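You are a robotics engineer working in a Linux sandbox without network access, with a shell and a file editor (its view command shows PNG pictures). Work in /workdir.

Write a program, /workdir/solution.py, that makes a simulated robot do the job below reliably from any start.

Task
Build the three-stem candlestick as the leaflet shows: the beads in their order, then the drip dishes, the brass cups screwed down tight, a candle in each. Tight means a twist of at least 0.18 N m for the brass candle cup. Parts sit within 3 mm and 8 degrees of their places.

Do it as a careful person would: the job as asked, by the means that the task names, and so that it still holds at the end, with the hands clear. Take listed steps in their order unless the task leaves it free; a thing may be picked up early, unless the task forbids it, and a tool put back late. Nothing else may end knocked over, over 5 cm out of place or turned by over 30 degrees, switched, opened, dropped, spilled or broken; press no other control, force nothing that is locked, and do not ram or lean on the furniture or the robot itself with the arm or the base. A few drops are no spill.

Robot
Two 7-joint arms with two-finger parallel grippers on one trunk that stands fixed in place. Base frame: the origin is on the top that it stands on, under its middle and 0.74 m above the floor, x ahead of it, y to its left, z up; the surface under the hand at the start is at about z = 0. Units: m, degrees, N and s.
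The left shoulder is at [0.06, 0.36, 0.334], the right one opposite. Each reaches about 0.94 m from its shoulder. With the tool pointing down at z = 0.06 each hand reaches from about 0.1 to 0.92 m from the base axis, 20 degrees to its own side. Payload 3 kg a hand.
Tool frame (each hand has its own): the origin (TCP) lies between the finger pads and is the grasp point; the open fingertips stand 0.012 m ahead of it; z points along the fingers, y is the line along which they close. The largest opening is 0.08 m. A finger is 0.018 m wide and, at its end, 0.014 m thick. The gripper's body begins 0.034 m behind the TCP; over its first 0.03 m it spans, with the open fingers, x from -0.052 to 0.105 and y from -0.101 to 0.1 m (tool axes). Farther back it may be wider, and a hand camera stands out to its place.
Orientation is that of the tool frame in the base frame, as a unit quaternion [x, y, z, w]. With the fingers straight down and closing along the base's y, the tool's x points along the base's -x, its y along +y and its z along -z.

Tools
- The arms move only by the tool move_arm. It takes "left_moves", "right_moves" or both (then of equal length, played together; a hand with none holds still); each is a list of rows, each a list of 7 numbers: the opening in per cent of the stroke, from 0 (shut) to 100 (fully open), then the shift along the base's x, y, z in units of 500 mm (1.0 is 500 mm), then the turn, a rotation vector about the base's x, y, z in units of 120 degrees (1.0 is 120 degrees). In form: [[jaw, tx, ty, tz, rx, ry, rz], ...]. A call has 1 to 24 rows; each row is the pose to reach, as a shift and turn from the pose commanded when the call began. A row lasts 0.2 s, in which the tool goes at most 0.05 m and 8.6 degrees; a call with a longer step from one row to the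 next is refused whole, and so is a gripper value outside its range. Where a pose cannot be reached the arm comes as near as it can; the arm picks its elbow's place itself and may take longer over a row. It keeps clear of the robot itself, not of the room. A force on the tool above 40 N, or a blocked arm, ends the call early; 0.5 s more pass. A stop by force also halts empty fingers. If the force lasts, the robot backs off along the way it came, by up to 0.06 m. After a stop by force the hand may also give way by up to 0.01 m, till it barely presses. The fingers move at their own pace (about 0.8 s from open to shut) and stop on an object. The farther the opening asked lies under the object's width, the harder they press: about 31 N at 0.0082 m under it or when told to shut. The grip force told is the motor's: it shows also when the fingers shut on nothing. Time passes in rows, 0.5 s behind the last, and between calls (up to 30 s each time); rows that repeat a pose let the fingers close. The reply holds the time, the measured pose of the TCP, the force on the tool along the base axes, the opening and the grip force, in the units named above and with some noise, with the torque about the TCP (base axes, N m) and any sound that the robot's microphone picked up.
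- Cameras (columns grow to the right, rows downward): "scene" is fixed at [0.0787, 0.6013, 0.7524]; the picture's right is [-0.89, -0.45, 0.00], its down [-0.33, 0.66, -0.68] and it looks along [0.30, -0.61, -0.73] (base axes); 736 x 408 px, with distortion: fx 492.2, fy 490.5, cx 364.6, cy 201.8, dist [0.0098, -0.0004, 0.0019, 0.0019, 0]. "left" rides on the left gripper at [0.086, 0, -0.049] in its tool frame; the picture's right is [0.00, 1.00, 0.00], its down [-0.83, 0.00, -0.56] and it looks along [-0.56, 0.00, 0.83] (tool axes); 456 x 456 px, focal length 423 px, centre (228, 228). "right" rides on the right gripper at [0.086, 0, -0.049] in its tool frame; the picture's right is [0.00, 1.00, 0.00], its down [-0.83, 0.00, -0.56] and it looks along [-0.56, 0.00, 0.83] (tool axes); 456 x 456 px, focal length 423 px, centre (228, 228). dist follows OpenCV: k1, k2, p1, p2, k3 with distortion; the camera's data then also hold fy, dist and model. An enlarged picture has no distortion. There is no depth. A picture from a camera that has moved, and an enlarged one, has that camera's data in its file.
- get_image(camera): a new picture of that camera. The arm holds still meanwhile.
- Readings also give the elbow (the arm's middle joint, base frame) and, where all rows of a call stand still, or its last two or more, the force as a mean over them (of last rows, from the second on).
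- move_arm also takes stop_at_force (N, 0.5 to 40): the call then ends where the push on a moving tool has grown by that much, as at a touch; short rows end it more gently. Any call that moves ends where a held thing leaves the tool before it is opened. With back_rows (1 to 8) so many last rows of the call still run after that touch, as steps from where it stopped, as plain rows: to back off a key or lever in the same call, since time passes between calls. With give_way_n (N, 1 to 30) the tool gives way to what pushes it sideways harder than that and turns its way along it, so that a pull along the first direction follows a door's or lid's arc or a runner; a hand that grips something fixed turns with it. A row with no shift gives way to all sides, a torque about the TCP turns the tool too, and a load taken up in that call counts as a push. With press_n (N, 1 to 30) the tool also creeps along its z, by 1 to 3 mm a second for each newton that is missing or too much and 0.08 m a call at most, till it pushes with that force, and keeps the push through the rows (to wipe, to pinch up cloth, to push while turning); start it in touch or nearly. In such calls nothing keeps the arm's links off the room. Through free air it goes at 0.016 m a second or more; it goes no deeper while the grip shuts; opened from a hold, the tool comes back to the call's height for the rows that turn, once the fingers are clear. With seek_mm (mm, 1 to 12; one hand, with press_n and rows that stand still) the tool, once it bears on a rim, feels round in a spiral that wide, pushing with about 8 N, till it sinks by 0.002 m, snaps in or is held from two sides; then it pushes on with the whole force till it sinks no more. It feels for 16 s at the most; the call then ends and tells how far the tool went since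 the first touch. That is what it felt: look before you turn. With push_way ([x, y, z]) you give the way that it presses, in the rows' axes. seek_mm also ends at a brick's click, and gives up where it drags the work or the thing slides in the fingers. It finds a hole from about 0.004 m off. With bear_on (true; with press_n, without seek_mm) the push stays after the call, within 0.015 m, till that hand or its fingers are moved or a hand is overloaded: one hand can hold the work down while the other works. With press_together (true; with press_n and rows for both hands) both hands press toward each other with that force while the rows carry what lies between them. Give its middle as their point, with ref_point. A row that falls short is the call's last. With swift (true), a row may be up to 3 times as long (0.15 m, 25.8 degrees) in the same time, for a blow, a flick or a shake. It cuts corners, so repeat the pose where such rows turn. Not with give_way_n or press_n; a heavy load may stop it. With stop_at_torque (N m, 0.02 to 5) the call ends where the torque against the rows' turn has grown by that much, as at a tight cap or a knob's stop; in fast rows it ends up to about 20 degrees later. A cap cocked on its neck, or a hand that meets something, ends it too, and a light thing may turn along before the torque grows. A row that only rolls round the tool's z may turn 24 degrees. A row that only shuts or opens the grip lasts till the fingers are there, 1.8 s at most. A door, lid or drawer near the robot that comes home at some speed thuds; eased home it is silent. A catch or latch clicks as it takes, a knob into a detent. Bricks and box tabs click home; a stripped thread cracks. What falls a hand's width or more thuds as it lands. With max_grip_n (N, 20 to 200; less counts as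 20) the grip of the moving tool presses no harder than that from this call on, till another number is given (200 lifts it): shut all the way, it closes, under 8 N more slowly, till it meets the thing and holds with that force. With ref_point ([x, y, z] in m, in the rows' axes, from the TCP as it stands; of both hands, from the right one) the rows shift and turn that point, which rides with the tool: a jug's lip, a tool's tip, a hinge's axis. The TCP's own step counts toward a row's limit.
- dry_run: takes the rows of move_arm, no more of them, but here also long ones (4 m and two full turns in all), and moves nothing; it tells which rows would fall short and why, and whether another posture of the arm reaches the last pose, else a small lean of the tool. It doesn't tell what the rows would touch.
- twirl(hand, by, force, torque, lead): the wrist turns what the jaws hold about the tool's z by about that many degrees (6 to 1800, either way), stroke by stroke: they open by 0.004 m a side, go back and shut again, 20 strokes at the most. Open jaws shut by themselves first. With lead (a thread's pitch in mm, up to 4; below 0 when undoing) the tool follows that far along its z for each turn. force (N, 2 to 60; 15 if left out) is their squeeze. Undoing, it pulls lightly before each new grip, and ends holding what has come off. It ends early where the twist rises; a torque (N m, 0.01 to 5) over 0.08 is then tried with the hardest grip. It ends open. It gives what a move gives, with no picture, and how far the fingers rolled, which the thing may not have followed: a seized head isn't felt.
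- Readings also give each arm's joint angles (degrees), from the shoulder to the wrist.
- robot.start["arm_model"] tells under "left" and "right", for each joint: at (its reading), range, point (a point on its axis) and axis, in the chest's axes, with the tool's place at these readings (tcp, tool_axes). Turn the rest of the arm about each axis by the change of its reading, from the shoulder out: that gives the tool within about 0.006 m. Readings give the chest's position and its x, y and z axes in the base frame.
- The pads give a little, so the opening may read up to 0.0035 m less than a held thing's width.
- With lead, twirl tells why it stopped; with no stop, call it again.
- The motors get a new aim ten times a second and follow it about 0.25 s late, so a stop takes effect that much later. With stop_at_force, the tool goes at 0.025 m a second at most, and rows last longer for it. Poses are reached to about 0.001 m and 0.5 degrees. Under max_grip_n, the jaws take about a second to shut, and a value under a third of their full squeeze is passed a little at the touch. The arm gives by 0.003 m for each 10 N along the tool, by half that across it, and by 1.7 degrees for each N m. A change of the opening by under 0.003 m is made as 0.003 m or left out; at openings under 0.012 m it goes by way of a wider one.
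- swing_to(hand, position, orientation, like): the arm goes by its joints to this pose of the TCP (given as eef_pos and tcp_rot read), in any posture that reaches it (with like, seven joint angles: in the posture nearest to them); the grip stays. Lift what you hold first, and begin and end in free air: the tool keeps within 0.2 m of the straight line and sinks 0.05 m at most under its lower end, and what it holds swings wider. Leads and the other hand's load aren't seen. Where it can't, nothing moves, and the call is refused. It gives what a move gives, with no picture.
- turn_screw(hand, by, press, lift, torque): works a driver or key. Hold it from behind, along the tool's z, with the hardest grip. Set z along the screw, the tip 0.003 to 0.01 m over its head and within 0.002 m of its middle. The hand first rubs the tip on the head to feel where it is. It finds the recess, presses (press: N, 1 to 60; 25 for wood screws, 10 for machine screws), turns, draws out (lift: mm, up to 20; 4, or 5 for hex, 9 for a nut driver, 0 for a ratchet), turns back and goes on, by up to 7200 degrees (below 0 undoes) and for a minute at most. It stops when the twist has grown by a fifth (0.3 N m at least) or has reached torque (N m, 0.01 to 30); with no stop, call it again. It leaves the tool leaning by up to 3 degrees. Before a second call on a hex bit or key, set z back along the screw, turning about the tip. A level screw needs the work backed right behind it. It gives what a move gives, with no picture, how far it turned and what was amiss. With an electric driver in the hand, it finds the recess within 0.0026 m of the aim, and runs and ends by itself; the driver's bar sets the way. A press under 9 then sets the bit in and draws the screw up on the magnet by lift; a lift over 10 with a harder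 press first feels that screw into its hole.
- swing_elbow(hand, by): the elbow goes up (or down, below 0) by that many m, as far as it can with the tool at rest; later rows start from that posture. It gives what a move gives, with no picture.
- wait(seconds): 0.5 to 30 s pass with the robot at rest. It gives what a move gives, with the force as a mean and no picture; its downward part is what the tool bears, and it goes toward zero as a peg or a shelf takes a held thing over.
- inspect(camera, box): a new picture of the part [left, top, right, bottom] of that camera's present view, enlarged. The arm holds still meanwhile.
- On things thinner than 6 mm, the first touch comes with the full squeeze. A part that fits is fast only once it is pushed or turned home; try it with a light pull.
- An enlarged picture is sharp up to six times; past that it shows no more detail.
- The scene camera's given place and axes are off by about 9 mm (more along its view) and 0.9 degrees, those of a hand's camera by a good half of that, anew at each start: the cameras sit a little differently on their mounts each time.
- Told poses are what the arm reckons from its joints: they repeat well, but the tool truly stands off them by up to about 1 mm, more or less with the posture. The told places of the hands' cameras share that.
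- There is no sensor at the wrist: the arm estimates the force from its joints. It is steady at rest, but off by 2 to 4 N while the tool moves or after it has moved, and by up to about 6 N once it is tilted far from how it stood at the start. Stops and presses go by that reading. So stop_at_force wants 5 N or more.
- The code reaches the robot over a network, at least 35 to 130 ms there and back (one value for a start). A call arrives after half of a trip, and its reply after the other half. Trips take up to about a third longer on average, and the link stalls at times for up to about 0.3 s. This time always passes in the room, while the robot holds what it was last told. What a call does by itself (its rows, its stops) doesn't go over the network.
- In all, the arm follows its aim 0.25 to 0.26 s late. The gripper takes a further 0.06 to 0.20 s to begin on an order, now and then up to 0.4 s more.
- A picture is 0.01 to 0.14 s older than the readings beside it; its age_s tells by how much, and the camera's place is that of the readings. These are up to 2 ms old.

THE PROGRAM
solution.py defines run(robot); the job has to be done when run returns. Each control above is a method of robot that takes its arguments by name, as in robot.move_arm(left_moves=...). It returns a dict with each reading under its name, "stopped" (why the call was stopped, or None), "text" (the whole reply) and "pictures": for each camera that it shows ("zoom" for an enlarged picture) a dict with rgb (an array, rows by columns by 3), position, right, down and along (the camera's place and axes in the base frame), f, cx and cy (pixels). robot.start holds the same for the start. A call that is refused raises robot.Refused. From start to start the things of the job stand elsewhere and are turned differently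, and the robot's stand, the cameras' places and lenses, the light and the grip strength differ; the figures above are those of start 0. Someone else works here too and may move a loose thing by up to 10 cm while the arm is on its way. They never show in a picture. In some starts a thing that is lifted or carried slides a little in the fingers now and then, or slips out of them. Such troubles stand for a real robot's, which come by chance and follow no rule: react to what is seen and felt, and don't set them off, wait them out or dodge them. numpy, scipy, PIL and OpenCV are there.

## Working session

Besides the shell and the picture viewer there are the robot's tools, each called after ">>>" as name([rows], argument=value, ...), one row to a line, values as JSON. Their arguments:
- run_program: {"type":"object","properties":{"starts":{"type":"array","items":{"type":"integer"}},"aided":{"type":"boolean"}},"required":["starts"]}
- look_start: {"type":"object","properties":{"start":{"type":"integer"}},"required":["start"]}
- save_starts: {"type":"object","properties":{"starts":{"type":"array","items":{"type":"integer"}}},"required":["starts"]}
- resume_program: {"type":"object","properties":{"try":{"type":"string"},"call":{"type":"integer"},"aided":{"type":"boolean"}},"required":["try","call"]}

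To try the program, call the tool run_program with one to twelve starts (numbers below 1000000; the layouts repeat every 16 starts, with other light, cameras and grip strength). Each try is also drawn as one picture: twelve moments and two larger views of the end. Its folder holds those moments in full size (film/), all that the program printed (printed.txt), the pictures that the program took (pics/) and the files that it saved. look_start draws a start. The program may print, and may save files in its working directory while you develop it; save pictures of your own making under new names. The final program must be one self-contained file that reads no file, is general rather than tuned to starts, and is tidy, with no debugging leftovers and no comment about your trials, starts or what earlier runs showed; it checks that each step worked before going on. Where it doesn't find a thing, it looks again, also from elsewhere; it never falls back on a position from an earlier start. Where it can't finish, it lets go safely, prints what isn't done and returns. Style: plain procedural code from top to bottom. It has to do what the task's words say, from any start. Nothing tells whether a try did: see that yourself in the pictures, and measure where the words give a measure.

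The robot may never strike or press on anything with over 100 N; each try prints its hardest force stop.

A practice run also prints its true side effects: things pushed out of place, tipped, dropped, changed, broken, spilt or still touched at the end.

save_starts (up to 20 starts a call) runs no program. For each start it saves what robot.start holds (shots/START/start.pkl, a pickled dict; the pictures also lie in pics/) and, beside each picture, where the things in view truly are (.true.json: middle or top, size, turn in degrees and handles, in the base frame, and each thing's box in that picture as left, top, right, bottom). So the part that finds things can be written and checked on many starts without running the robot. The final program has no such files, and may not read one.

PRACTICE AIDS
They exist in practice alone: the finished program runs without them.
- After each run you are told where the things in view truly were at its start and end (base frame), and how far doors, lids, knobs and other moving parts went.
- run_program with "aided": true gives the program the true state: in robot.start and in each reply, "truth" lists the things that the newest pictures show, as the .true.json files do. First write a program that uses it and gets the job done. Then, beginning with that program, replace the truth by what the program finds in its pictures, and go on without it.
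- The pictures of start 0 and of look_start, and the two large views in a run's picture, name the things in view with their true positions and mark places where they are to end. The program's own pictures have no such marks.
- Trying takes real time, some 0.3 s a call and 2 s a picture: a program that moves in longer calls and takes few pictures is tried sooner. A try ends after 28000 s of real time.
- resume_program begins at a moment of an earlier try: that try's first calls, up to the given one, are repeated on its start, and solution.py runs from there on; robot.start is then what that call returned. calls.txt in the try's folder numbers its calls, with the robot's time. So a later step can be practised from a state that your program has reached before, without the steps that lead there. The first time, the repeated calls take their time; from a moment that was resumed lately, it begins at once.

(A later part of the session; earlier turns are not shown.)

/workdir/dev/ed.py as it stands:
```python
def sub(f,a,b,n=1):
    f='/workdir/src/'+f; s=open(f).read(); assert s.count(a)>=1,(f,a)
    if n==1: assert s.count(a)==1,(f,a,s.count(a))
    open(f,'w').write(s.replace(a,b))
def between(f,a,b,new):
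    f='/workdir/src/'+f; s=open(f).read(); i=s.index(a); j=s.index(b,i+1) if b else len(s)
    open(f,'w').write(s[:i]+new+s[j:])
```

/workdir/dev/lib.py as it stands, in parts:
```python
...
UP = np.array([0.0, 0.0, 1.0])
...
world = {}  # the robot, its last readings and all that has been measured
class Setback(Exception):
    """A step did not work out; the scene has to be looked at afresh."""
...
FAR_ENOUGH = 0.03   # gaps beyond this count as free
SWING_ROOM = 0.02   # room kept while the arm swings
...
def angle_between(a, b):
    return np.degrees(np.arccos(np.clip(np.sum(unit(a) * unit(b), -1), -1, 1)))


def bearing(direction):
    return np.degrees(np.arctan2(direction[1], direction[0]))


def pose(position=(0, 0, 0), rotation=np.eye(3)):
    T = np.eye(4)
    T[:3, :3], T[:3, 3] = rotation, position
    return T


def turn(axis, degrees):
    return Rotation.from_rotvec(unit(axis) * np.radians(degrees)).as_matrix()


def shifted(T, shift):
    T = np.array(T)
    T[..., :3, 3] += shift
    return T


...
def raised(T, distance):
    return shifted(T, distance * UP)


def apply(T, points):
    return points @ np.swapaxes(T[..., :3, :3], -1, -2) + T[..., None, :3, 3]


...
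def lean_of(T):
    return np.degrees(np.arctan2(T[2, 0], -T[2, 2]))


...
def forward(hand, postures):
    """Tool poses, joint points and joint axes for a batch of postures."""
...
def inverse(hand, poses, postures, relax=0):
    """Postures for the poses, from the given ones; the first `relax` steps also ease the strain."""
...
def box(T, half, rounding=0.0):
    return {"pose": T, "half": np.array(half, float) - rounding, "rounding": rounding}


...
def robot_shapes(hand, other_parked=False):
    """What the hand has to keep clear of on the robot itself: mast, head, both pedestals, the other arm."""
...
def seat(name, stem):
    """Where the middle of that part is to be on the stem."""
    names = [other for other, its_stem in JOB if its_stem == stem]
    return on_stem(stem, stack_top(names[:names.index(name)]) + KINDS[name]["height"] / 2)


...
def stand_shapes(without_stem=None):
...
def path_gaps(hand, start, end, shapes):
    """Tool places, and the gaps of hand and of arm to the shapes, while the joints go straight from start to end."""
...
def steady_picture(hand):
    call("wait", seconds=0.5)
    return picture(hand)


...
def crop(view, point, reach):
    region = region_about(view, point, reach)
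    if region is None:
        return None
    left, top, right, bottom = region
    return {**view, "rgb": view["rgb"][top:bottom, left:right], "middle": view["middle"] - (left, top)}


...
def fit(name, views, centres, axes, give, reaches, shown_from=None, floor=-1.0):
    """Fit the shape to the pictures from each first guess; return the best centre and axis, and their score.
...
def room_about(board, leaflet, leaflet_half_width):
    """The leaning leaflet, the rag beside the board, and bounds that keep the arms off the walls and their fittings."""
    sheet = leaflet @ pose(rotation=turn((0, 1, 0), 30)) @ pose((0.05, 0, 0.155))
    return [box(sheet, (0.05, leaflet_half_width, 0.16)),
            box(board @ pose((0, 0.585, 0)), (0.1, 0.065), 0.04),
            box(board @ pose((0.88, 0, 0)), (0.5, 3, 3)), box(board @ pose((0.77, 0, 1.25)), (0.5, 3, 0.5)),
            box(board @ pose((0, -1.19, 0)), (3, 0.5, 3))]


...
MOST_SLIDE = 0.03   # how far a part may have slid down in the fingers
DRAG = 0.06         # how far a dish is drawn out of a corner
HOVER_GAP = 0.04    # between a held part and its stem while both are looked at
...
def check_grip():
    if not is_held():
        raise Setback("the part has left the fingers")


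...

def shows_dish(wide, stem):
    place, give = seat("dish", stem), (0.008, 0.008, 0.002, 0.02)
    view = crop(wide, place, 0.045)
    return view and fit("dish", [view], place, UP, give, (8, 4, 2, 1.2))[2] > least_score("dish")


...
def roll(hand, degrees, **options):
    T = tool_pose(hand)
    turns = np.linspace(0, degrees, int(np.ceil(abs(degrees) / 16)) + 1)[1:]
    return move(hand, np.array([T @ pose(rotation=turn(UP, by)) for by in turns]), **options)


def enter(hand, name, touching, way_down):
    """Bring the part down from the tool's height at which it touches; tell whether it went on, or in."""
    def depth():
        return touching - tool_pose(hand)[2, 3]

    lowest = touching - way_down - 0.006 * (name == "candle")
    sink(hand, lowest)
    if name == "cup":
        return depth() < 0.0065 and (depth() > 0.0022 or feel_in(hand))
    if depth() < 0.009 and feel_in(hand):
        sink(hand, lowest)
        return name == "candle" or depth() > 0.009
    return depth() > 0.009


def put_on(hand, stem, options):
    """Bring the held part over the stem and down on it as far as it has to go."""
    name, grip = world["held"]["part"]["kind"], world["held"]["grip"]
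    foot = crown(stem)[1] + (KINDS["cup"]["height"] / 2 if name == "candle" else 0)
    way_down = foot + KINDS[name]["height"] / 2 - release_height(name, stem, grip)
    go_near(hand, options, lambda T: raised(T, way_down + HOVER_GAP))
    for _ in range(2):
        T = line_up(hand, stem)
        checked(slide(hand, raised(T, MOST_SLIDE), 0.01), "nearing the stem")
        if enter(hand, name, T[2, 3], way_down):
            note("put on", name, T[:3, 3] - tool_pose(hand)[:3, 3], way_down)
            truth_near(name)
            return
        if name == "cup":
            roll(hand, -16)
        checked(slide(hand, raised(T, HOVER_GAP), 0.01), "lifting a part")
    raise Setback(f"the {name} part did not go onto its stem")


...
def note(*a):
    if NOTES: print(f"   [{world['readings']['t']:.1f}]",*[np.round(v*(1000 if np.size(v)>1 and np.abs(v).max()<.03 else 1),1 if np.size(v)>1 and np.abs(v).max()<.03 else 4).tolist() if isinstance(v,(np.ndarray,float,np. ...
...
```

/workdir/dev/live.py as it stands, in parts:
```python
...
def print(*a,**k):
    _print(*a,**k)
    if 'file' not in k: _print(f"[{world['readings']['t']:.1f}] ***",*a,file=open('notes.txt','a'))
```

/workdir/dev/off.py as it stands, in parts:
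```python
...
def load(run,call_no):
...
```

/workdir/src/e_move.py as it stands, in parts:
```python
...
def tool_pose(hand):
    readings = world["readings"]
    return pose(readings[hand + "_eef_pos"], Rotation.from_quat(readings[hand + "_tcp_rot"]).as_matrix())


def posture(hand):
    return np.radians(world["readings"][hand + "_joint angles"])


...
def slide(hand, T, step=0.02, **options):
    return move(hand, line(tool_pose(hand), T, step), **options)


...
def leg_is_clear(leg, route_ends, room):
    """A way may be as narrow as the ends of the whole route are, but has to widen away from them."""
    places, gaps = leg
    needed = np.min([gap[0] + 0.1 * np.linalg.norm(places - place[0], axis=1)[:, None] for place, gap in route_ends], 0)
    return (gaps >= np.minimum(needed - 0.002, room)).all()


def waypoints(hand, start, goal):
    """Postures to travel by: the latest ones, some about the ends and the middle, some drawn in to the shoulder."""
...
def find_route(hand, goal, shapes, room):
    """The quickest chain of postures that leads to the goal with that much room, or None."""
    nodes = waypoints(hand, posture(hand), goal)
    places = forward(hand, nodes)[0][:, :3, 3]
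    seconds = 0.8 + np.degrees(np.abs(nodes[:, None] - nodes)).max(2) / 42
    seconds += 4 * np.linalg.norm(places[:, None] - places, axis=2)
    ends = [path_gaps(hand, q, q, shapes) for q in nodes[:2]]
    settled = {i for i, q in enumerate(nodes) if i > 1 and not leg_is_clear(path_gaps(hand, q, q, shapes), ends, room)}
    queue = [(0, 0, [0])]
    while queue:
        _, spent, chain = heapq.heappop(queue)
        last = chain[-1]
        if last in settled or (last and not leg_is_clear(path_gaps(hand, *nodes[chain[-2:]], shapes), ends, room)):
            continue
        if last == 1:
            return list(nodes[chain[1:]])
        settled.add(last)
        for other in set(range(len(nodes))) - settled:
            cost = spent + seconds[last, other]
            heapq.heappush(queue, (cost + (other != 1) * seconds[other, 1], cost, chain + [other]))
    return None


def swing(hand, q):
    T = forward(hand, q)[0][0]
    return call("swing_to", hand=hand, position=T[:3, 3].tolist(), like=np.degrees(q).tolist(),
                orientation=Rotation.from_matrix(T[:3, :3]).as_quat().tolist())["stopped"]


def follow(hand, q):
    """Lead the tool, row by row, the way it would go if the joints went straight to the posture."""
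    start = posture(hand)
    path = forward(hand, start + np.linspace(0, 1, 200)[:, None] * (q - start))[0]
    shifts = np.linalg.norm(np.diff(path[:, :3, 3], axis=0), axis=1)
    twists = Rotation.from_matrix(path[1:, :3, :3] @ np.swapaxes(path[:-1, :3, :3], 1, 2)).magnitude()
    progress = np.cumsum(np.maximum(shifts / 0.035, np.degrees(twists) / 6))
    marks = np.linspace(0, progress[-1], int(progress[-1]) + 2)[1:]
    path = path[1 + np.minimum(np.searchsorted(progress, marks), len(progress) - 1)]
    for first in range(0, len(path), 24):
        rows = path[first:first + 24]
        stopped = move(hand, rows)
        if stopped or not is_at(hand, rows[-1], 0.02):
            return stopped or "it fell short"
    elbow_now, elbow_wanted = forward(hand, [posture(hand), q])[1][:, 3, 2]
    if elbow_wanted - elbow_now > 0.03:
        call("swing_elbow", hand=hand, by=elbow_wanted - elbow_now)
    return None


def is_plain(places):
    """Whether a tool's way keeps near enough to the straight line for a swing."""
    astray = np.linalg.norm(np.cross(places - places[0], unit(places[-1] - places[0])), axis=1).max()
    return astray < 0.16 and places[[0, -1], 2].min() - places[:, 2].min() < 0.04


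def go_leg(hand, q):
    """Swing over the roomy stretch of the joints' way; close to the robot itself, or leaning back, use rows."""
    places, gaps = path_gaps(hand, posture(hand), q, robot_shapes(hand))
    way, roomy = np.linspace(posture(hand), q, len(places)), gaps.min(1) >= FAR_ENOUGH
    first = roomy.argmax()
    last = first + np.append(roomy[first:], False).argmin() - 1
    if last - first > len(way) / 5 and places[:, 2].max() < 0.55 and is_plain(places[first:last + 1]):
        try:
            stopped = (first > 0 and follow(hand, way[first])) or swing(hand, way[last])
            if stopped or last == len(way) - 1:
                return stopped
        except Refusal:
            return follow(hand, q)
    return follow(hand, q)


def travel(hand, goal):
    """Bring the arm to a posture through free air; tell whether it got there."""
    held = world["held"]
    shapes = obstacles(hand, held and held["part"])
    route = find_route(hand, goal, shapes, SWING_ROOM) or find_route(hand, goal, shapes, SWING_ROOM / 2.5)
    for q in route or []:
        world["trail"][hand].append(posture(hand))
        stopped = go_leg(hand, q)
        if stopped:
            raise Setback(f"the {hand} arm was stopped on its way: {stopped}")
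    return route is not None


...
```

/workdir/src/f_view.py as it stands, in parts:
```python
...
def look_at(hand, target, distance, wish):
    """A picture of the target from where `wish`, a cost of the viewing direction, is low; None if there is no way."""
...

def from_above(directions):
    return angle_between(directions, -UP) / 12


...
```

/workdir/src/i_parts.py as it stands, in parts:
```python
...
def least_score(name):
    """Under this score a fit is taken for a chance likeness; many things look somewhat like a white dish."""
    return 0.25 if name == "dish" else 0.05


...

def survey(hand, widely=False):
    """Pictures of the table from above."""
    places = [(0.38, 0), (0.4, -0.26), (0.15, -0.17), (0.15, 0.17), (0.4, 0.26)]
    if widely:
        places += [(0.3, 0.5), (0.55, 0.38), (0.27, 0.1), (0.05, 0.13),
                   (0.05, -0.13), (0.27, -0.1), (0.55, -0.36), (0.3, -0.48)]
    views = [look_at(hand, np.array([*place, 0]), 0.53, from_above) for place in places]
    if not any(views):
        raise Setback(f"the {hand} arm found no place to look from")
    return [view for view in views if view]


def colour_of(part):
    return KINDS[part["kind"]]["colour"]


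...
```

>>> run_program(starts=[80], aided=true)

```text
start 80: the program ran to its end; ended at 1548 s after 957 calls; force stops 0; side effects: none; picture: runs/058_start80/film.png
truly, at the start (base frame, m): green barrel bead middle [0.434, 0.318, 0.029], turned -92.0 degrees; blue round bead middle [0.467, 0.07, 0.028], turned 14.0 degrees; drip dish middle [0.275, 0.049, 0.02], turned 88.0 degrees; purple spindle bead middle [0.361, 0.172, 0.028], turned 43.0 degrees; yellow drum bead middle [0.367, -0.29, 0.027], turned -1.0 degrees; orange disc bead middle [0.368, 0.26, 0.023], turned -157.0 degrees; drip dish middle [0.196, 0.159, 0.012], turned -102.0 degrees; green barrel bead middle [0.472, -0.106, 0.029], turned -157.0 degrees; blue round bead middle [0.489, 0.162, 0.028], turned 164.0 degrees; drip dish middle [0.246, -0.119, 0.02], turned -80.0 degrees; red candle middle [0.28, -0.175, 0.053], turned -90.0 degrees; red candle middle [0.28, -0.225, 0.053], turned -90.0 degrees; red candle middle [0.28, -0.275, 0.053], turned -90.0 degrees; brass candle cup middle [0.293, 0.155, 0.026], turned 0.0 degrees; brass candle cup middle [0.278, 0.204, 0.026], turned -4.0 degrees; brass candle cup middle [0.189, 0.288, 0.014], turned 58.0 degrees
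truly, at the end (base frame, m): green barrel bead middle [0.384, 0.09, 0.059], turned -72.0 degrees; blue round bead middle [0.383, -0.091, 0.092], turned 125.0 degrees; drip dish middle [0.384, 0.089, 0.116], turned 65.0 degrees; purple spindle bead middle [0.384, -0.001, 0.058], turned 114.0 degrees; yellow drum bead middle [0.384, -0.001, 0.089], turned 129.0 degrees; orange disc bead middle [0.384, -0.001, 0.115], turned 73.0 degrees; drip dish middle [0.384, -0.001, 0.134], turned 135.0 degrees; green barrel bead middle [0.383, -0.091, 0.059], turned 143.0 degrees; blue round bead middle [0.384, 0.089, 0.092], turned 122.0 degrees; drip dish middle [0.383, -0.09, 0.116], turned 80.0 degrees; red candle middle [0.383, -0.091, 0.169], turned -51.0 degrees; red candle middle [0.384, 0.089, 0.169], turned -91.0 degrees; red candle middle [0.383, -0.001, 0.187], turned 30.0 degrees; brass candle cup middle [0.384, 0.089, 0.131], turned 76.0 degrees; brass candle cup middle [0.382, -0.091, 0.131], turned -57.0 degrees; brass candle cup middle [0.383, -0.001, 0.149], turned 7.0 degrees
dish for stem 3: the dish part is not where it was
```

```bash
cd /workdir && grep -n "== advance cup" runs/058_start80/notes.txt; grep -E "plan cup" runs/058_start80/notes.txt; python3 - <<'E'
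import re,ast,numpy as np
prev={}
for l in open('/workdir/runs/058_start80/moves.txt'):
    m=re.match(r'(\d+) (\S+) (\S+) (\w+) (\[.*?\]) (\[.*?\]) (\S+)',l); h=m.group(4); q=np.array(ast.literal_eval(m.group(6)))
    if 'LIKE' in l:
        like=np.array(ast.literal_eval(l[l.index("'LIKE', ")+8:l.rindex(')')]))
        d=np.abs(like-q).max()
        if d>1.5: print(m.group(1),m.group(2),h,round(d,1),like,q)
E
```

```text
257:   [707.8] == advance cup 0 call 575
266:   [749.4] == advance cup 0 call 595
283:   [793.2] == advance cup 0 call 625
312:   [957.2] == advance cup 2 call 674
321:   [988.6] == advance cup 2 call 693
350:   [1156.0] == advance cup 1 call 742
359:   [1190.6] == advance cup 1 call 763
374:   [1226.6] == advance cup 1 call 791
   [707.8] plan cup [0.2924, 0.1542, 0.0254] [-0.4634, -0.8861, 0.0] right 110.0 0.2353 1.3882 None
   [758.0] plan cup [0.2775, 0.2033, 0.0254] [-0.9876, -0.1569, 0.0] right -42.0 0.0 1.0213 None
   [812.5] plan cup [0.4159, -0.2251, 0.029] [0.0, 0.0, 1.0] left 0.0 0.0 2.0206 0
   [957.2] plan cup [0.3723, 0.2548, 0.0254] [0.8415, 0.5403, -0.0] left -42.0 0.0 0.7733 None
   [1007.9] plan cup [0.435, 0.2149, 0.029] [0.0, 0.0, 1.0] right 0.0 0.0 2.0196 2
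   [1156.0] plan cup [0.1886, 0.2872, 0.0134] [-0.5254, -0.8509, 0.0] right -114.0 0.9415 2.4622 None
   [1198.6] plan cup [0.2592, 0.194, 0.0254] [-0.1925, -0.9813, 0.0] right 70.0 0.0 2.1443 None
   [1239.8] plan cup [0.1389, 0.1202, 0.017] [0.0, 0.0, 1.0] right 0.0 0.0 2.8684 1
17 20.4 left 8.4 [ 72.4  -5.8   9.1 109.3  16.7  85.5  58.8] [ 64.   -6.   17.1 109.3  17.5  85.6  58.1]
32 40.2 left 3.1 [  40.     0.3    4.7  125.3   -0.    54.4 -155.3] [  43.     0.5    1.6  124.9    0.    54.9 -155.6]
38 48.6 left 1.7 [ 50.7 -14.1   6.4 136.    1.8  57.9  75.9] [ 49.  -14.2   8.1 136.1   2.1  57.9  75.8]
44 56.2 left 10.1 [  28.1   -1.     4.   129.7   17.1   57.2 -118. ] [  38.2   -1.1   -6.   129.8   16.7   57.1 -117.5]
65 89.1 right 2.9 [  38.8   -0.3    4.6  126.     0.    54.3 -136.6] [  41.7   -0.3    1.7  126.1    0.3   54.1 -136.9]
71 97.5 right 2.5 [ 44.9  -9.5  12.2 131.1   2.3  58.2  95.7] [ 42.4  -9.6  14.7 131.2   2.7  57.9  95.6]
77 107.0 right 1.6 [  37.5   18.7   14.8  101.8   -6.9   75.1 -185.2] [  36.1   18.8   16.4  101.8   -7.5   75.2 -184.7]
83 111.7 right 2.1 [  22.7  -12.9    0.8  135.3   17.4   60.4 -105.6] [  20.6  -13.     2.7  135.5   17.9   60.3 -106.1]
89 115.3 right 6.8 [  50.7    5.2    7.4  144.2   -1.3   30.6 -100.7] [ 43.9   5.3  14.2 144.2  -3.2  30.9 -99.5]
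93 120.7 right 7.1 [ 56.8   0.8   7.  150.4  -0.2  28.8  24. ] [ 49.7   0.8  14.1 150.5  -0.4  28.7  24.2]
98 124.8 right 2.5 [ 42.4  16.8   4.4 125.3  -2.1  37.9   8.2] [ 39.9  17.    6.9 125.1  -3.2  38.4   8.8]
102 130.2 right 2.2 [  40.3   23.2    3.8  115.3   -2.2   41.6 -114.6] [  38.2   23.2    6.   115.2   -3.8   41.9 -113.7]
106 133.2 right 3.5 [  47.2   17.6    6.1  118.9   -2.8   43.7 -105. ] [  44.    17.8    9.6  118.9   -4.5   43.8 -103.7]
107 134.3 right 2.0 [ 56.7  18.3   5.7 123.7  -2.9  38.1 -95.6] [ 54.8  18.4   7.7 123.6  -4.3  38.4 -94.5]
115 142.5 right 4.1 [ 68.4  11.6   7.6 136.7  -2.9  31.8  18.2] [ 64.3  11.7  11.5 136.7  -4.9  31.9  19.6]
119 147.9 right 2.1 [  65.3   16.6    6.7  128.7   -3.4   34.9 -105.5] [  63.2   16.6    8.7  128.8   -4.    34.8 -105.2]
123 151.7 right 1.6 [ 44.8  33.6   3.5  97.8  -2.6  48.7 -90.6] [ 43.3  33.7   5.1  97.8  -4.1  48.7 -89.6]
131 160.3 right 2.1 [ 56.9  20.7   5.5 119.5  -3.   40.   44.4] [ 55.   20.6   7.6 119.6  -4.2  39.9  45.4]
135 165.7 right 2.8 [ 52.9  23.4   4.9 115.   -2.9  41.8 -80.4] [ 50.2  23.4   7.7 115.   -4.7  42.  -79.1]
139 168.8 right 1.9 [ 60.3  21.9   5.7 117.9  -3.3  40.3 -71.8] [ 58.5  22.    7.6 117.9  -4.6  40.4 -70.7]
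151 183.4 right 3.5 [ 57.4  35.8   4.3  94.9  -3.3  49.4 -77. ] [ 54.4  35.8   7.8  95.1  -5.8  49.3 -75.8]
155 186.5 right 2.0 [ 55.3  29.6  17.  113.4  10.5  33.3 -78.7] [ 53.8  29.9  18.6 113.4   8.5  33.2 -76.9]
166 196.3 right 1.9 [  57.2   55.4    2.7   59.2   -2.4   65.4 -100.3] [ 56.   55.6   4.6  59.   -3.8  65.6 -99.8]
181 221.6 left 2.6 [  60.5   48.3    5.8   72.5   -5.    59.5 -173.1] [  58.7   48.4    8.4   72.5   -7.5   59.5 -172. ]
193 234.5 left 2.0 [ 61.5  21.    6.  114.4  -3.   44.7 -50.8] [ 59.5  20.9   8.  114.7  -4.3  44.6 -49.9]
197 239.8 left 3.9 [  62.9   28.7    6.7  102.1   -4.2   49.5 -168.5] [  59.5   28.9   10.6  102.    -6.9   49.8 -166.9]
201 242.7 left 2.7 [  60.3   21.7    7.4  113.4   -3.8   45.1 -170.1] [  62.9   21.6    4.7  113.3   -2.5   45.1 -171. ]
213 255.8 left 1.9 [  60.3   14.7    6.5  129.3   -2.8   36.1 -151.2] [  58.4   14.7    8.4  129.3   -3.4   36.3 -150.7]
217 258.9 left 2.2 [  50.6   18.8    6.3  116.9   -2.4   44.5 -141.6] [  52.7   18.7    4.1  116.8   -1.2   44.4 -142.3]
288 341.0 left 1.7 [ 31.6   5.5   0.5 163.5  -0.2  11.  -87.7] [ 29.9   5.4   2.  163.5  -0.7  11.  -87.5]
299 354.0 left 4.3 [ 4.270e+01  1.000e+00  5.300e+00  1.392e+02 -1.000e-01  3.990e+01
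 -1.900e+00] [ 38.4   0.9   9.5 139.4   0.   39.5  -2.1]
313 371.1 left 3.3 [  31.1    7.     6.2  135.8   20.8   42.4 -118.7] [  27.8    7.1    9.5  135.8   20.4   42.3 -118.2]
329 389.0 left 1.5 [ 48.9  13.1   5.4 125.6  -1.8  41.3  15.5] [ 50.4  13.1   3.9 125.6  -1.4  41.5  14.8]
342 405.2 left 4.0 [  46.1   11.1    5.1  122.5   -1.4   46.5 -107.9] [  42.3   11.     9.1  122.7   -2.4   46.2 -107. ]
347 409.9 left 6.0 [ 31.9   6.1   6.2 131.   -0.6  42.9 -56.4] [ 3.790e+01  5.900e+00  2.000e-01  1.311e+02  1.000e-01  4.290e+01
 -5.660e+01]
379 453.1 left 2.7 [  61.9   49.3    3.5   83.4   -3.6   47.4 -113.3] [  59.8   49.5    6.2   83.2   -6.3   47.8 -111.7]
402 481.5 left 4.9 [  39.9    1.3    4.7  136.2   -0.2   42.5 -115.2] [  35.1    1.3    9.6  136.2   -0.5   42.4 -115. ]
410 497.1 right 2.4 [  60.4   45.     3.7   92.1   -3.8   43.  -114.2] [  58.5   45.2    6.    92.    -6.2   43.1 -112.9]
420 510.1 right 1.7 [ 42.7   1.3   5.2 139.5  -0.2  39.2  -2. ] [ 44.4   1.3   3.5 139.4  -0.4  39.5  -1.8]
435 532.5 right 2.4 [  39.8   -1.5    4.7  135.1    0.2   46.4 -115.6] [  37.5   -1.7    7.1  135.3    0.3   46.3 -115.7]
443 548.0 left 3.4 [  61.7   12.8    6.9  134.7   -2.8   32.7 -129.2] [  58.3   12.8   10.2  134.7   -4.4   32.6 -128.1]
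468 578.5 left 4.5 [  46.1    8.9    5.2  121.4   -1.1   49.7 -108.1] [  41.7    9.1    9.7  121.2   -1.8   49.9 -107.8]
482 593.9 left 2.4 [ 42.1 -13.8   5.1 116.1  19.5  79.3  83.1] [ 39.7 -14.1   7.3 116.1  19.9  79.4  83. ]
490 600.6 left 3.8 [42.4 26.7  8.7 70.5 30.3 83.9 86.7] [39.7 26.8 12.5 70.7 28.6 83.3 87.5]
493 603.8 left 2.5 [56.5  4.8  8.5 98.4 29.8 92.4 62.2] [54.   4.7 11.  98.4 29.7 92.2 62.3]
503 619.5 left 2.8 [ 48.8  -4.    6.4 150.1   0.8  33.9 -85.5] [ 46.1  -4.2   9.2 150.2   1.1  33.8 -85.7]
504 620.4 left 3.0 [ 48.7   0.6   6.3 150.6  -0.2  28.7 -84.8] [ 45.8   0.5   9.3 150.7  -0.2  28.7 -84.7]
508 625.1 left 6.6 [  49.1    5.4    9.8  144.3   -1.8   30.5 -179.6] [  42.5    5.5   16.2  144.2   -3.4   30.5 -178.4]
513 633.7 left 2.1 [ 51.2   2.1   7.9 150.2  -0.6  27.7  29.6] [ 49.1   2.    9.9 150.2  -0.4  27.8  29.6]
514 634.9 left 3.4 [ 53.2  14.3   5.1 149.3  -4.4  16.5  32.3] [ 49.8  14.3   8.  149.2  -6.3  16.8  33.7]
525 647.3 left 4.7 [ 35.6  -5.5   4.4 151.3   0.7  34.2 -10.6] [ 4.02e+01 -5.40e+00 -3.00e-01  1.51e+02 -1.00e-01  3.46e+01 -9.60e+00]
559 691.7 right 2.4 [ 41.4   1.2   6.3 139.6  -0.2  39.3 -12.1] [ 43.8   1.2   3.9 139.5   0.2  39.6 -12.4]
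577 723.9 right 4.5 [ 51.1  11.9   5.  114.7  -2.3  63.5 -70.7] [ 46.9  11.9   9.5 114.7  -3.4  63.4 -69.6]
588 737.6 right 2.0 [ 66.8  25.1  -1.2 106.3 -11.1  50.6 -70.4] [ 65.   25.1   0.8 106.3 -12.2  50.7 -69.5]
596 751.4 right 1.8 [ 57.   37.2   4.1  92.   -3.2  50.9 -97.6] [ 55.6  37.4   5.9  91.9  -4.7  51.1 -96.6]
605 764.5 right 2.0 [ 74.8  26.7 -11.3 115.7 -78.3  34.3 -56.5] [ 73.1  26.6  -9.3 115.5 -78.8  35.1 -56.6]
618 782.4 right 5.2 [   4.1    7.1    5.7  130.2   18.3   79.2 -159.5] [   9.2    7.1    0.5  130.2   18.8   79.4 -160. ]
629 806.5 left 2.2 [ 52.7  32.6   4.2  99.3  -3.   48.2 -61.8] [ 50.8  32.7   6.4  99.3  -4.9  48.3 -60.3]
633 811.4 left 2.5 [  54.6   40.6    4.1   85.6   -3.3   53.9 -160.3] [  52.7   40.7    6.6   85.4   -5.4   54.3 -159.1]
701 1006.8 right 2.5 [  49.8   41.7    9.3   84.1   -7.5   54.7 -178.9] [  47.8   42.    11.8   84.    -9.8   55.  -177.5]
718 1029.1 right 1.7 [ 48.8  12.3   5.4 125.6  -1.7  42.2 -64.7] [ 47.1  12.3   7.  125.5  -2.2  42.3 -64.3]
739 1154.9 right 11.1 [ 50.1   2.    5.9 128.1  -0.3  49.9  36.2] [ 39.    2.   17.  128.2  -0.9  49.8  36.5]
756 1179.9 right 1.6 [  44.6   39.9   26.5  105.9    8.2   44.7 -109.5] [  43.1   40.4   28.1  105.9    6.6   44.5 -108.7]
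757 1181.0 right 1.7 [  50.1   35.6   15.   111.5   21.2   43.  -123.5] [  48.5   35.8   16.7  111.6   19.5   43.  -122.4]
804 1245.0 right 1.8 [  39.1   19.9   36.6  135.   -24.    30.7 -183. ] [  37.3   20.5   38.4  134.6  -25.6   31.4 -181.9]
816 1258.0 right 4.2 [  38.     3.    25.1  137.5   -9.5   42.6 -129.7] [  33.8    3.1   29.2  137.4   -9.7   42.9 -129.6]
817 1260.4 right 15.1 [ 41.8  -0.3   6.1 139.3   0.   40.9 -62.1] [ 26.8  -0.4  21.2 139.4   0.2  40.9 -62.5]
846 1421.9 left 3.4 [ 61.8  20.8   5.9 121.   -3.4  38.4 -10. ] [ 58.6  21.    9.3 121.   -5.7  38.4  -8.3]
847 1422.8 left 1.6 [ 62.1  24.3   5.5 121.   -4.   34.9  -9.6] [ 60.6  24.4   7.1 121.   -5.4  34.9  -8.5]
857 1432.8 left 2.4 [ 54.   12.6   7.  121.1  -2.5  46.6   2.5] [ 56.3  12.6   4.6 121.   -1.6  46.6   1.8]
858 1434.0 left 4.7 [ 49.    6.7   5.6 123.   -0.9  50.3  15.1] [ 53.6   6.6   0.9 123.   -0.4  50.3  14.9]
917 1505.7 left 5.9 [ 61.2  -5.    0.  140.    0.   45.  -43.8] [ 55.3  -5.    5.8 139.9   0.9  45.2 -44.7]
918 1507.5 left 3.4 [ 42.5  -6.    5.7 135.8   0.8  50.2  -2.4] [ 45.8  -5.9   2.3 135.8   0.3  50.1  -2.4]
931 1523.2 left 2.0 [  39.3   -7.2    5.4  130.1    0.8   57.2 -115.8] [  41.3   -7.3    3.5  130.     0.5   57.2 -115.6]
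938 1529.8 left 6.2 [ 47.1  -1.7   7.  126.5   0.2  55.2  -6. ] [ 40.9  -1.7  13.2 126.5   0.4  55.1  -6.2]
```

```bash
cd /workdir && cat > /tmp/t.py <<'E'
exec(open('/workdir/dev/off.py').read())
load('058_start80',742)
world['stand']=pose((.386,0,0))
print(world['stacks'])
a=np.radians([37.1,-25.0,0.4,155.0,0.4,49.8,-90.1]); b=np.radians([55.6,2.0,-0.5,150.5,-16.5,54.3,-196.1])
Tb=forward('left',b)[0][0]
print(lean_of(Tb),Tb[:3,1], bearing(Tb[:3,0]))
world['readings']['left_grip_width']=.028
world['held']=None
for back in (0,.02,.04,.06):
  for d in ((0.55,0,.83),(0.7,0.2,.68)):
    G=shifted(Tb,-back*np.array(d))
    q,ok=inverse('left',G[None],[b],26)
    P,g=path_gaps('left',a,q[0],stand_shapes())
    print(back,d,G[:3,3],np.degrees(q[0]),ok,'goal gap',g[-1],'min',g.min(0),g[:,0].argmin(),len(g))
E
python3 /tmp/t.py; ls runs/054_start80/film; python3 dev/span.py 054_start80 1335 1380 2>&1 | tail -3
```

```text
[['green', 'blue', 'dish', 'cup'], ['purple', 'yellow', 'orange', 'dish'], ['green', 'blue', 'dish', 'cup']]
-28.703673199159933 [-0.995 -0.104  0.002] -84.0778692193034
0 (0.55, 0, 0.83) [0.278 0.105 0.122] [  47.94     2.021    7.113  150.481  -16.813   54.374 -195.853] [ True] goal gap [-0.009  0.03 ] min [-0.009  0.03 ] 54 55
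0 (0.7, 0.2, 0.68) [0.278 0.105 0.122] [  47.94     2.021    7.113  150.481  -16.813   54.374 -195.853] [ True] goal gap [-0.009  0.03 ] min [-0.009  0.03 ] 54 55
0.02 (0.55, 0, 0.83) [0.267 0.105 0.106] [  47.387    4.052    8.687  151.498  -17.286   51.707 -193.828] [ True] goal gap [-0.002  0.03 ] min [-0.007  0.03 ] 50 54
0.02 (0.7, 0.2, 0.68) [0.264 0.101 0.109] [  48.228    3.754    8.615  151.187  -16.637   52.359 -193.711] [ True] goal gap [0.002 0.03 ] min [-0.006  0.03 ] 50 54
0.04 (0.55, 0, 0.83) [0.256 0.105 0.089] [  46.555    6.334   10.494  152.309  -18.084   49.063 -191.561] [ True] goal gap [-0.004  0.03 ] min [-0.008  0.03 ] 52 54
0.04 (0.7, 0.2, 0.68) [0.25  0.097 0.095] [  48.306    5.689   10.321  151.705  -16.639   50.355 -191.438] [ True] goal gap [0.002 0.03 ] min [-0.001  0.03 ] 51 54
0.06 (0.55, 0, 0.83) [0.245 0.105 0.073] [  45.401    8.882   12.532  152.899  -19.338   46.488 -188.964] [ True] goal gap [0.006 0.03 ] min [-0.007  0.03 ] 42 55
0.06 (0.7, 0.2, 0.68) [0.236 0.093 0.082] [  48.129    7.833   12.25   152.027  -16.897   48.387 -188.986] [ True] goal gap [0.017 0.03 ] min [0.002 0.03 ] 41 55
00_0s.png
01_41s.png
02_111s.png
03_164s.png
04_262s.png
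05_365s.png
06_561s.png
07_770s.png
08_1013s.png
09_1233s.png
10_1525s.png
11_1737s.png
325 325
807:1338:swing 808:1338:move_ 809:1339:dry_r 811:1340:get_i 813:1341:move_ 814:1344:move_ 815:1345:move_ 816:1346:move_ 817:1351:swing 818:1354:swing 820:1358:move_ 821:1360:swing 823:1361:get_i 826:1367:move_ 827:1368:move_ 828:1368:dry_r 829:1369:move_ 830:1374:move_ 831:1374:move_ 832:1376:move_ 834:1377:get_i 835:1379:swing
```

```bash
cd /workdir && python3 - <<'E'
import re,ast,numpy as np
np.set_printoptions(precision=1,suppress=True,linewidth=200)
C={int(l.split()[0]):float(l.split()[1]) for l in open('/workdir/runs/058_start80/calls.txt') if l[0].isdigit()}
prev={};R=[]
for l in open('/workdir/runs/058_start80/moves.txt'):
    m=re.match(r'(\d+) (\S+) (\S+) (\w+) (\[.*?\]) (\[.*?\]) (\S+)',l); h=m.group(4); q=np.array(ast.literal_eval(m.group(6))); n=int(m.group(1)); p=np.array(ast.literal_eval(m.group(5)))
    if 'LIKE' in l and h in prev:
        d=np.abs(q-prev[h][0]); R.append((d.max(),d.argmax(),float(m.group(2))-C[n-1],np.linalg.norm(p-prev[h][1]),d[:6].max()))
    prev[h]=q,p
R=np.array(sorted(R))
for j in (6,None):
    S=R[R[:,1]==6] if j else R[R[:,1]!=6]
    print('q7 leads' if j else 'other leads')
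    for r in S[::max(1,len(S)//22)]: print('  dq %.0f joint %d time %.1f dist %.2f others %.0f'%tuple(r))
E
```

```text
q7 leads
  dq 6 joint 6 time 0.9 dist 0.05 others 3
  dq 11 joint 6 time 1.9 dist 0.10 others 6
  dq 18 joint 6 time 1.6 dist 0.10 others 12
  dq 26 joint 6 time 1.5 dist 0.09 others 24
  dq 28 joint 6 time 1.7 dist 0.10 others 14
  dq 42 joint 6 time 1.8 dist 0.11 others 10
  dq 49 joint 6 time 2.2 dist 0.23 others 23
  dq 60 joint 6 time 2.4 dist 0.11 others 10
  dq 65 joint 6 time 2.3 dist 0.21 others 26
  dq 78 joint 6 time 11.6 dist 0.54 others 62
  dq 83 joint 6 time 6.5 dist 0.38 others 79
  dq 99 joint 6 time 3.7 dist 0.05 others 14
  dq 103 joint 6 time 3.8 dist 0.05 others 17
  dq 109 joint 6 time 3.9 dist 0.09 others 10
  dq 113 joint 6 time 3.8 dist 0.09 others 14
  dq 114 joint 6 time 3.8 dist 0.09 others 13
  dq 117 joint 6 time 4.0 dist 0.12 others 23
  dq 121 joint 6 time 4.2 dist 0.13 others 24
  dq 123 joint 6 time 4.1 dist 0.09 others 11
  dq 123 joint 6 time 4.3 dist 0.06 others 10
  dq 124 joint 6 time 4.2 dist 0.07 others 10
  dq 127 joint 6 time 3.8 dist 0.19 others 20
  dq 143 joint 6 time 4.1 dist 0.15 others 9
  dq 196 joint 6 time 5.7 dist 0.05 others 10
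  dq 280 joint 6 time 7.9 dist 0.13 others 29
other leads
  dq 3 joint 1 time 1.3 dist 0.03 others 3
  dq 3 joint 1 time 0.8 dist 0.03 others 3
  dq 4 joint 5 time 1.3 dist 0.03 others 4
  dq 5 joint 1 time 1.2 dist 0.03 others 5
  dq 7 joint 1 time 1.3 dist 0.03 others 7
  dq 10 joint 1 time 1.1 dist 0.07 others 10
  dq 11 joint 3 time 1.6 dist 0.05 others 11
  dq 12 joint 3 time 1.7 dist 0.05 others 12
  dq 12 joint 1 time 1.2 dist 0.07 others 12
  dq 13 joint 3 time 1.8 dist 0.10 others 13
  dq 15 joint 1 time 1.2 dist 0.07 others 15
  dq 17 joint 5 time 1.2 dist 0.13 others 17
  dq 22 joint 4 time 1.7 dist 0.08 others 22
  dq 23 joint 2 time 2.3 dist 0.09 others 23
  dq 27 joint 3 time 1.6 dist 0.19 others 27
  dq 29 joint 5 time 2.0 dist 0.29 others 29
  dq 31 joint 1 time 2.0 dist 0.27 others 31
  dq 33 joint 1 time 2.2 dist 0.28 others 33
  dq 35 joint 5 time 2.3 dist 0.33 others 35
  dq 37 joint 0 time 3.4 dist 0.40 others 37
  dq 39 joint 3 time 2.3 dist 0.37 others 39
  dq 44 joint 3 time 2.5 dist 0.26 others 44
  dq 51 joint 0 time 2.7 dist 0.31 others 51
  dq 57 joint 0 time 2.9 dist 0.60 others 57
  dq 61 joint 5 time 2.6 dist 0.07 others 61
  dq 62 joint 0 time 3.5 dist 0.65 others 62
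  dq 69 joint 1 time 3.3 dist 0.62 others 69
```

View /workdir/view/a.png

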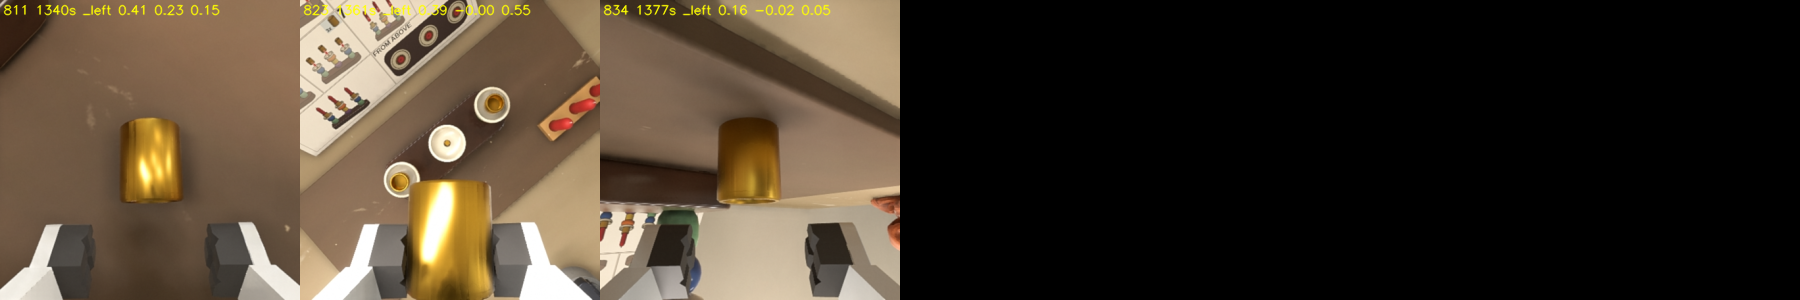

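```bash
cd /workdir && cat dev/ed.py && cat > /tmp/e.py <<'E'
exec(open('/workdir/dev/ed.py').read())
sub('e_move','''    places, gaps = leg
    needed = np.min([gap[0] + 0.1 * np.linalg.norm(places - place[0], axis=1)[:, None] for place, gap in route_ends], 0)
    return (gaps >= np.minimum(needed - 0.002, room)).all()
''','''    places, gaps = leg
    for place, gap in route_ends:
        away = np.linalg.norm(places - place[0], axis=1)[:, None]
        room = np.minimum(room, np.minimum(np.maximum(gap[0], 0), gap[0] + 0.4 * away) + 0.1 * away - 0.002)
    return (gaps >= room).all()
''')
sub('e_move','''    settled = {i for''','''    note("ENDS", hand, ends[0][1][0], ends[1][1][0], room) if min(ends[0][1].min(), ends[1][1].min()) < 0.003 or room < 0.015 else 0
    settled = {i for''')
sub('e_move','''np.maximum(shifts / 0.035, np.degrees(twists) / 6))''','''np.maximum(shifts / (0.02 if world["held"] else 0.035), np.degrees(twists) / 6))''')
s=open('/workdir/src/e_move.py').read()
a=s.index('def go_leg'); b=s.index('def travel')
s=s[:a]+'''def cross(hand, q):
    """Swing to the posture; but lead a held part there gently, and swing only to set the elbow right."""
    start = posture(hand)
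    stages = 1 + int(np.abs(q - start)[:6].max() / 0.6) if world["held"] else 1
    try:
        for stage in np.linspace(start, q, stages + 1)[1:]:
            stopped = world["held"] and follow(hand, stage)
            note("drift", np.degrees(posture(hand) - stage).round().tolist()) if world["held"] else 0
            if not stopped and (not world["held"] or np.abs(stage - posture(hand)).max() > 0.15):
                stopped = swing(hand, stage)
            if stopped:
                return stopped
    except Refusal:
        return follow(hand, q)
    return None


def go_leg(hand, q, shapes):
    """Cross the roomy stretches of the joints' way; close to anything, or leaning back, keep to it row by row."""
    places, to_robot = path_gaps(hand, posture(hand), q, robot_shapes(hand))
    to_things = path_gaps(hand, posture(hand), q, shapes)[1][:, 0]
    roomy = (to_robot.min(1) >= FAR_ENOUGH) & (to_things >= 0.75 * SWING_ROOM) & (places[:, 2].max() < 0.55)
    way = np.linspace(posture(hand), q, len(places))
    for first, end in np.flatnonzero(np.diff(roomy, prepend=False, append=False)).reshape(-1, 2):
        if end - first > 1 + len(way) / 5 and is_plain(places[first:end]):
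            stopped = (first > 0 and follow(hand, way[first])) or cross(hand, way[end - 1])
            if stopped or end == len(way):
                return stopped
    return follow(hand, q)


'''+s[b:]
s=s.replace('stopped = go_leg(hand, q)','stopped = go_leg(hand, q, shapes)')
open('/workdir/src/e_move.py','w').write(s)

sub('h_find','''            box(board @ pose((0.88, 0, 0)), (0.5, 3, 3)), box(board @ pose((0.77, 0, 1.25)), (0.5, 3, 0.5)),
            box(board @ pose((0, -1.19, 0)), (3, 0.5, 3))]''','''            box(board @ pose((0.885, 0, 0)), (0.5, 3, 3)), box(board @ pose((0.77, 0, 1.25)), (0.5, 3, 0.5)),
            box(board @ pose((0, -1.218, 0)), (3, 0.5, 3)), box(board @ pose((0, -1.19, 1.35)), (3, 0.5, 1))]''')

sub('k_act','''def shows_dish(wide, stem):
    place, give = seat("dish", stem), (0.008, 0.008, 0.002, 0.02)
    view = crop(wide, place, 0.045)
    return view and fit("dish", [view], place, UP, give, (8, 4, 2, 1.2))[2] > least_score("dish")
''','''def sight_dish(wide, places, give):
    """The middle of an upright dish at about one of the places, and how plainly it shows."""
    view = crop(wide, places[0], 0.045)
    return fit("dish", [view], places, UP, (*give, 0.02), (8, 4, 2, 1.2))[::2] if view else (places[0], -1)


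def shows_dish(wide, stem):
    return sight_dish(wide, [seat("dish", stem)], (0.008, 0.008, 0.002))[1] > least_score("dish")
''')
sub('k_act','''def put_on(hand, stem, options):''','''def is_caught(hand, stem):
    """Pull lightly at the held cup; unless the dish below it plainly stays behind, the cup is on the thread."""
    T = tool_pose(hand)
    before, _ = sight_dish(steady_picture(hand), [seat("dish", stem)], (0.008, 0.008, 0.002))
    slide(hand, raised(T, LIGHT_PULL), 0.0015, stop_at_force=10)
    after, score = sight_dish(steady_picture(hand), [before, before + LIGHT_PULL * UP], (2e-4, 2e-4, 0.004))
    note("pull", before - seat("dish", stem), _, after - before, score, tool_pose(hand)[:3, 3] - T[:3, 3])
    check_grip()
    if score > 0.05 and after[2] - before[2] < (tool_pose(hand) - T)[2, 3] / 3:
        return False
    slide(hand, T, 0.0015, stop_at_force=7)
    return True


def put_on(hand, stem, options):''')
sub('k_act','''        if enter(hand, name, T[2, 3], way_down):''','''        if enter(hand, name, T[2, 3], way_down) or (name == "cup" and is_caught(hand, stem)):''')
sub('k_act','''        if name == "cup":
            roll(hand, -16)
''','')
sub('j_plan','''DRAG = 0.06 ''','''LIGHT_PULL = 0.006  # a lift that shows whether a cup has caught its thread
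DRAG = 0.06 ''')
E
python3 /tmp/e.py && grep -n "def survey" -A 14 src/i_parts.py
```

```text
def sub(f,a,b,n=1):
    f='/workdir/src/'+f; s=open(f).read(); assert s.count(a)>=1,(f,a)
    if n==1: assert s.count(a)==1,(f,a,s.count(a))
    open(f,'w').write(s.replace(a,b))
def between(f,a,b,new):
    f='/workdir/src/'+f; s=open(f).read(); i=s.index(a); j=s.index(b,i+1) if b else len(s)
    open(f,'w').write(s[:i]+new+s[j:])Traceback (most recent call last):
  File "/tmp/e.py", line 2, in <module>
    sub('e_move','''    places, gaps = leg
    ~~~^^^^^^^^^^^^^^^^^^^^^^^^^^^^^^^^^^^
        needed = np.min([gap[0] + 0.1 * np.linalg.norm(places - place[0], axis=1)[:, None] for place, gap in route_ends], 0)
        ^^^^^^^^^^^^^^^^^^^^^^^^^^^^^^^^^^^^^^^^^^^^^^^^^^^^^^^^^^^^^^^^^^^^^^^^^^^^^^^^^^^^^^^^^^^^^^^^^^^^^^^^^^^^^^^^^^^^
    ...<5 lines>...
        return (gaps >= room).all()
        ^^^^^^^^^^^^^^^^^^^^^^^^^^^
    ''')
    ^^^^
  File "<string>", line 2, in sub
FileNotFoundError: [Errno 2] No such file or directory: '/workdir/src/e_move'
```

```bash
cd /workdir && sed -i -E "s/^sub\('([a-z_]+)',/sub('\1.py',/" /tmp/e.py && python3 /tmp/e.py && cat > /tmp/e2.py <<'E'
exec(open('/workdir/dev/ed.py').read())
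between('i_parts.py','def survey(','def colour_of','''def survey(hand, attempt=0):
    """Pictures of the table from above; when a part is sought, also of this hand's side out to the table's edges."""
    places, wish = [(0.38, 0, 0), (0.4, -0.26, 0), (0.15, -0.17, 0), (0.15, 0.17, 0), (0.4, 0.26, 0)], from_above
    if attempt:
        outskirts = np.array([(0.26, 0.3, 0), (0.22, 0.56, 0), (-0.03, 0.56, 0), (-0.28, 0.6, 0), (-0.32, 0.14, 0)])
        places += list(apply(world["floors"][1]["pose"], outskirts * (1, 1 if hand == "left" else -1, 1)))
    if attempt > 2:
        wish = along(turn(UP, 100 * attempt) @ (0.5, 0, -1))
    views = [look_at(hand, np.array(place), 0.53, wish) for place in places]
    if not any(views):
        raise Setback(f"the {hand} arm found no place to look from")
    return [view for view in views if view]


''')
sub('f_view.py','''def from_above(directions):
    return angle_between(directions, -UP) / 12
''','''def along(direction):
    """The wish for a view in that direction."""
    return lambda directions: angle_between(directions, direction) / 12
''')
E
python3 /tmp/e2.py; grep -n "from_above\|along\b" src/*.py
```

```text
src/c_geom.py:34:    """The tool pose drawn back along its own fingers."""
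src/d_coll.py:82:    along = unit(np.sum((point[:, 4] - point[:, 3]) * axis[:, 4], 1, keepdims=True) * axis[:, 4])
src/d_coll.py:85:    balls += [(point[:, 4] - back * along, 0.07) for back in (0.32, 0.25)]
src/d_coll.py:86:    balls += [(point[:, 4] - back * along + side * inward, 0.062) for back in (0.17, 0.09, 0.0) for side in (0, 0.075)]
src/f_view.py:9:    axes = Rotation.from_matrix(np.column_stack([data["right"], data["down"], data["along"]])).as_matrix()
src/f_view.py:37:    eye, along = camera_pose(view)[:3, 3], rays(view, pixels)
src/f_view.py:38:    return eye + along * (height - eye[2]) / np.minimum(along[..., 2:], -1e-3)
src/f_view.py:95:def along(direction):
src/g_fit.py:42:        along = np.sum(normals * axes, -1, keepdims=True)
src/g_fit.py:43:        extent = np.sqrt(1 - np.minimum(along ** 2, 1)) * shape["outline"][:, 0] + along * shape["outline"][:, 1]
src/g_fit.py:44:        corner, outward = shape["outline"][extent.argmax(-1)], unit(normals - along * axes)
src/g_fit.py:72:    """How far along each normal, within reach, the picture has its edge, and how plain that edge is (0 to 1)."""
src/h_find.py:34:    along = (last - first) * np.sign(stems[1] - stems[0])
src/h_find.py:35:    rotation = turn(UP, np.degrees(np.arctan2(-along[0], along[1])))
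src/h_find.py:72:        wide = look_at(hand, middle + (*shift, 0), 0.45, from_above)
src/i_parts.py:171:    places, wish = [(0.38, 0, 0), (0.4, -0.26, 0), (0.15, -0.17, 0), (0.15, 0.17, 0), (0.4, 0.26, 0)], from_above
src/i_parts.py:176:        wish = along(turn(UP, 100 * attempt) @ (0.5, 0, -1))
src/j_plan.py:213:    for along in (-1, -0.5, 0, 0.5, 1):
src/j_plan.py:214:        off_middle = along * GRIP_LEEWAY.get(part["kind"], 0.3 * shape["height"]) * (axis @ turns) * (1, 0, 1)
src/j_plan.py:216:        costs += list(along ** 2 + askew)
```

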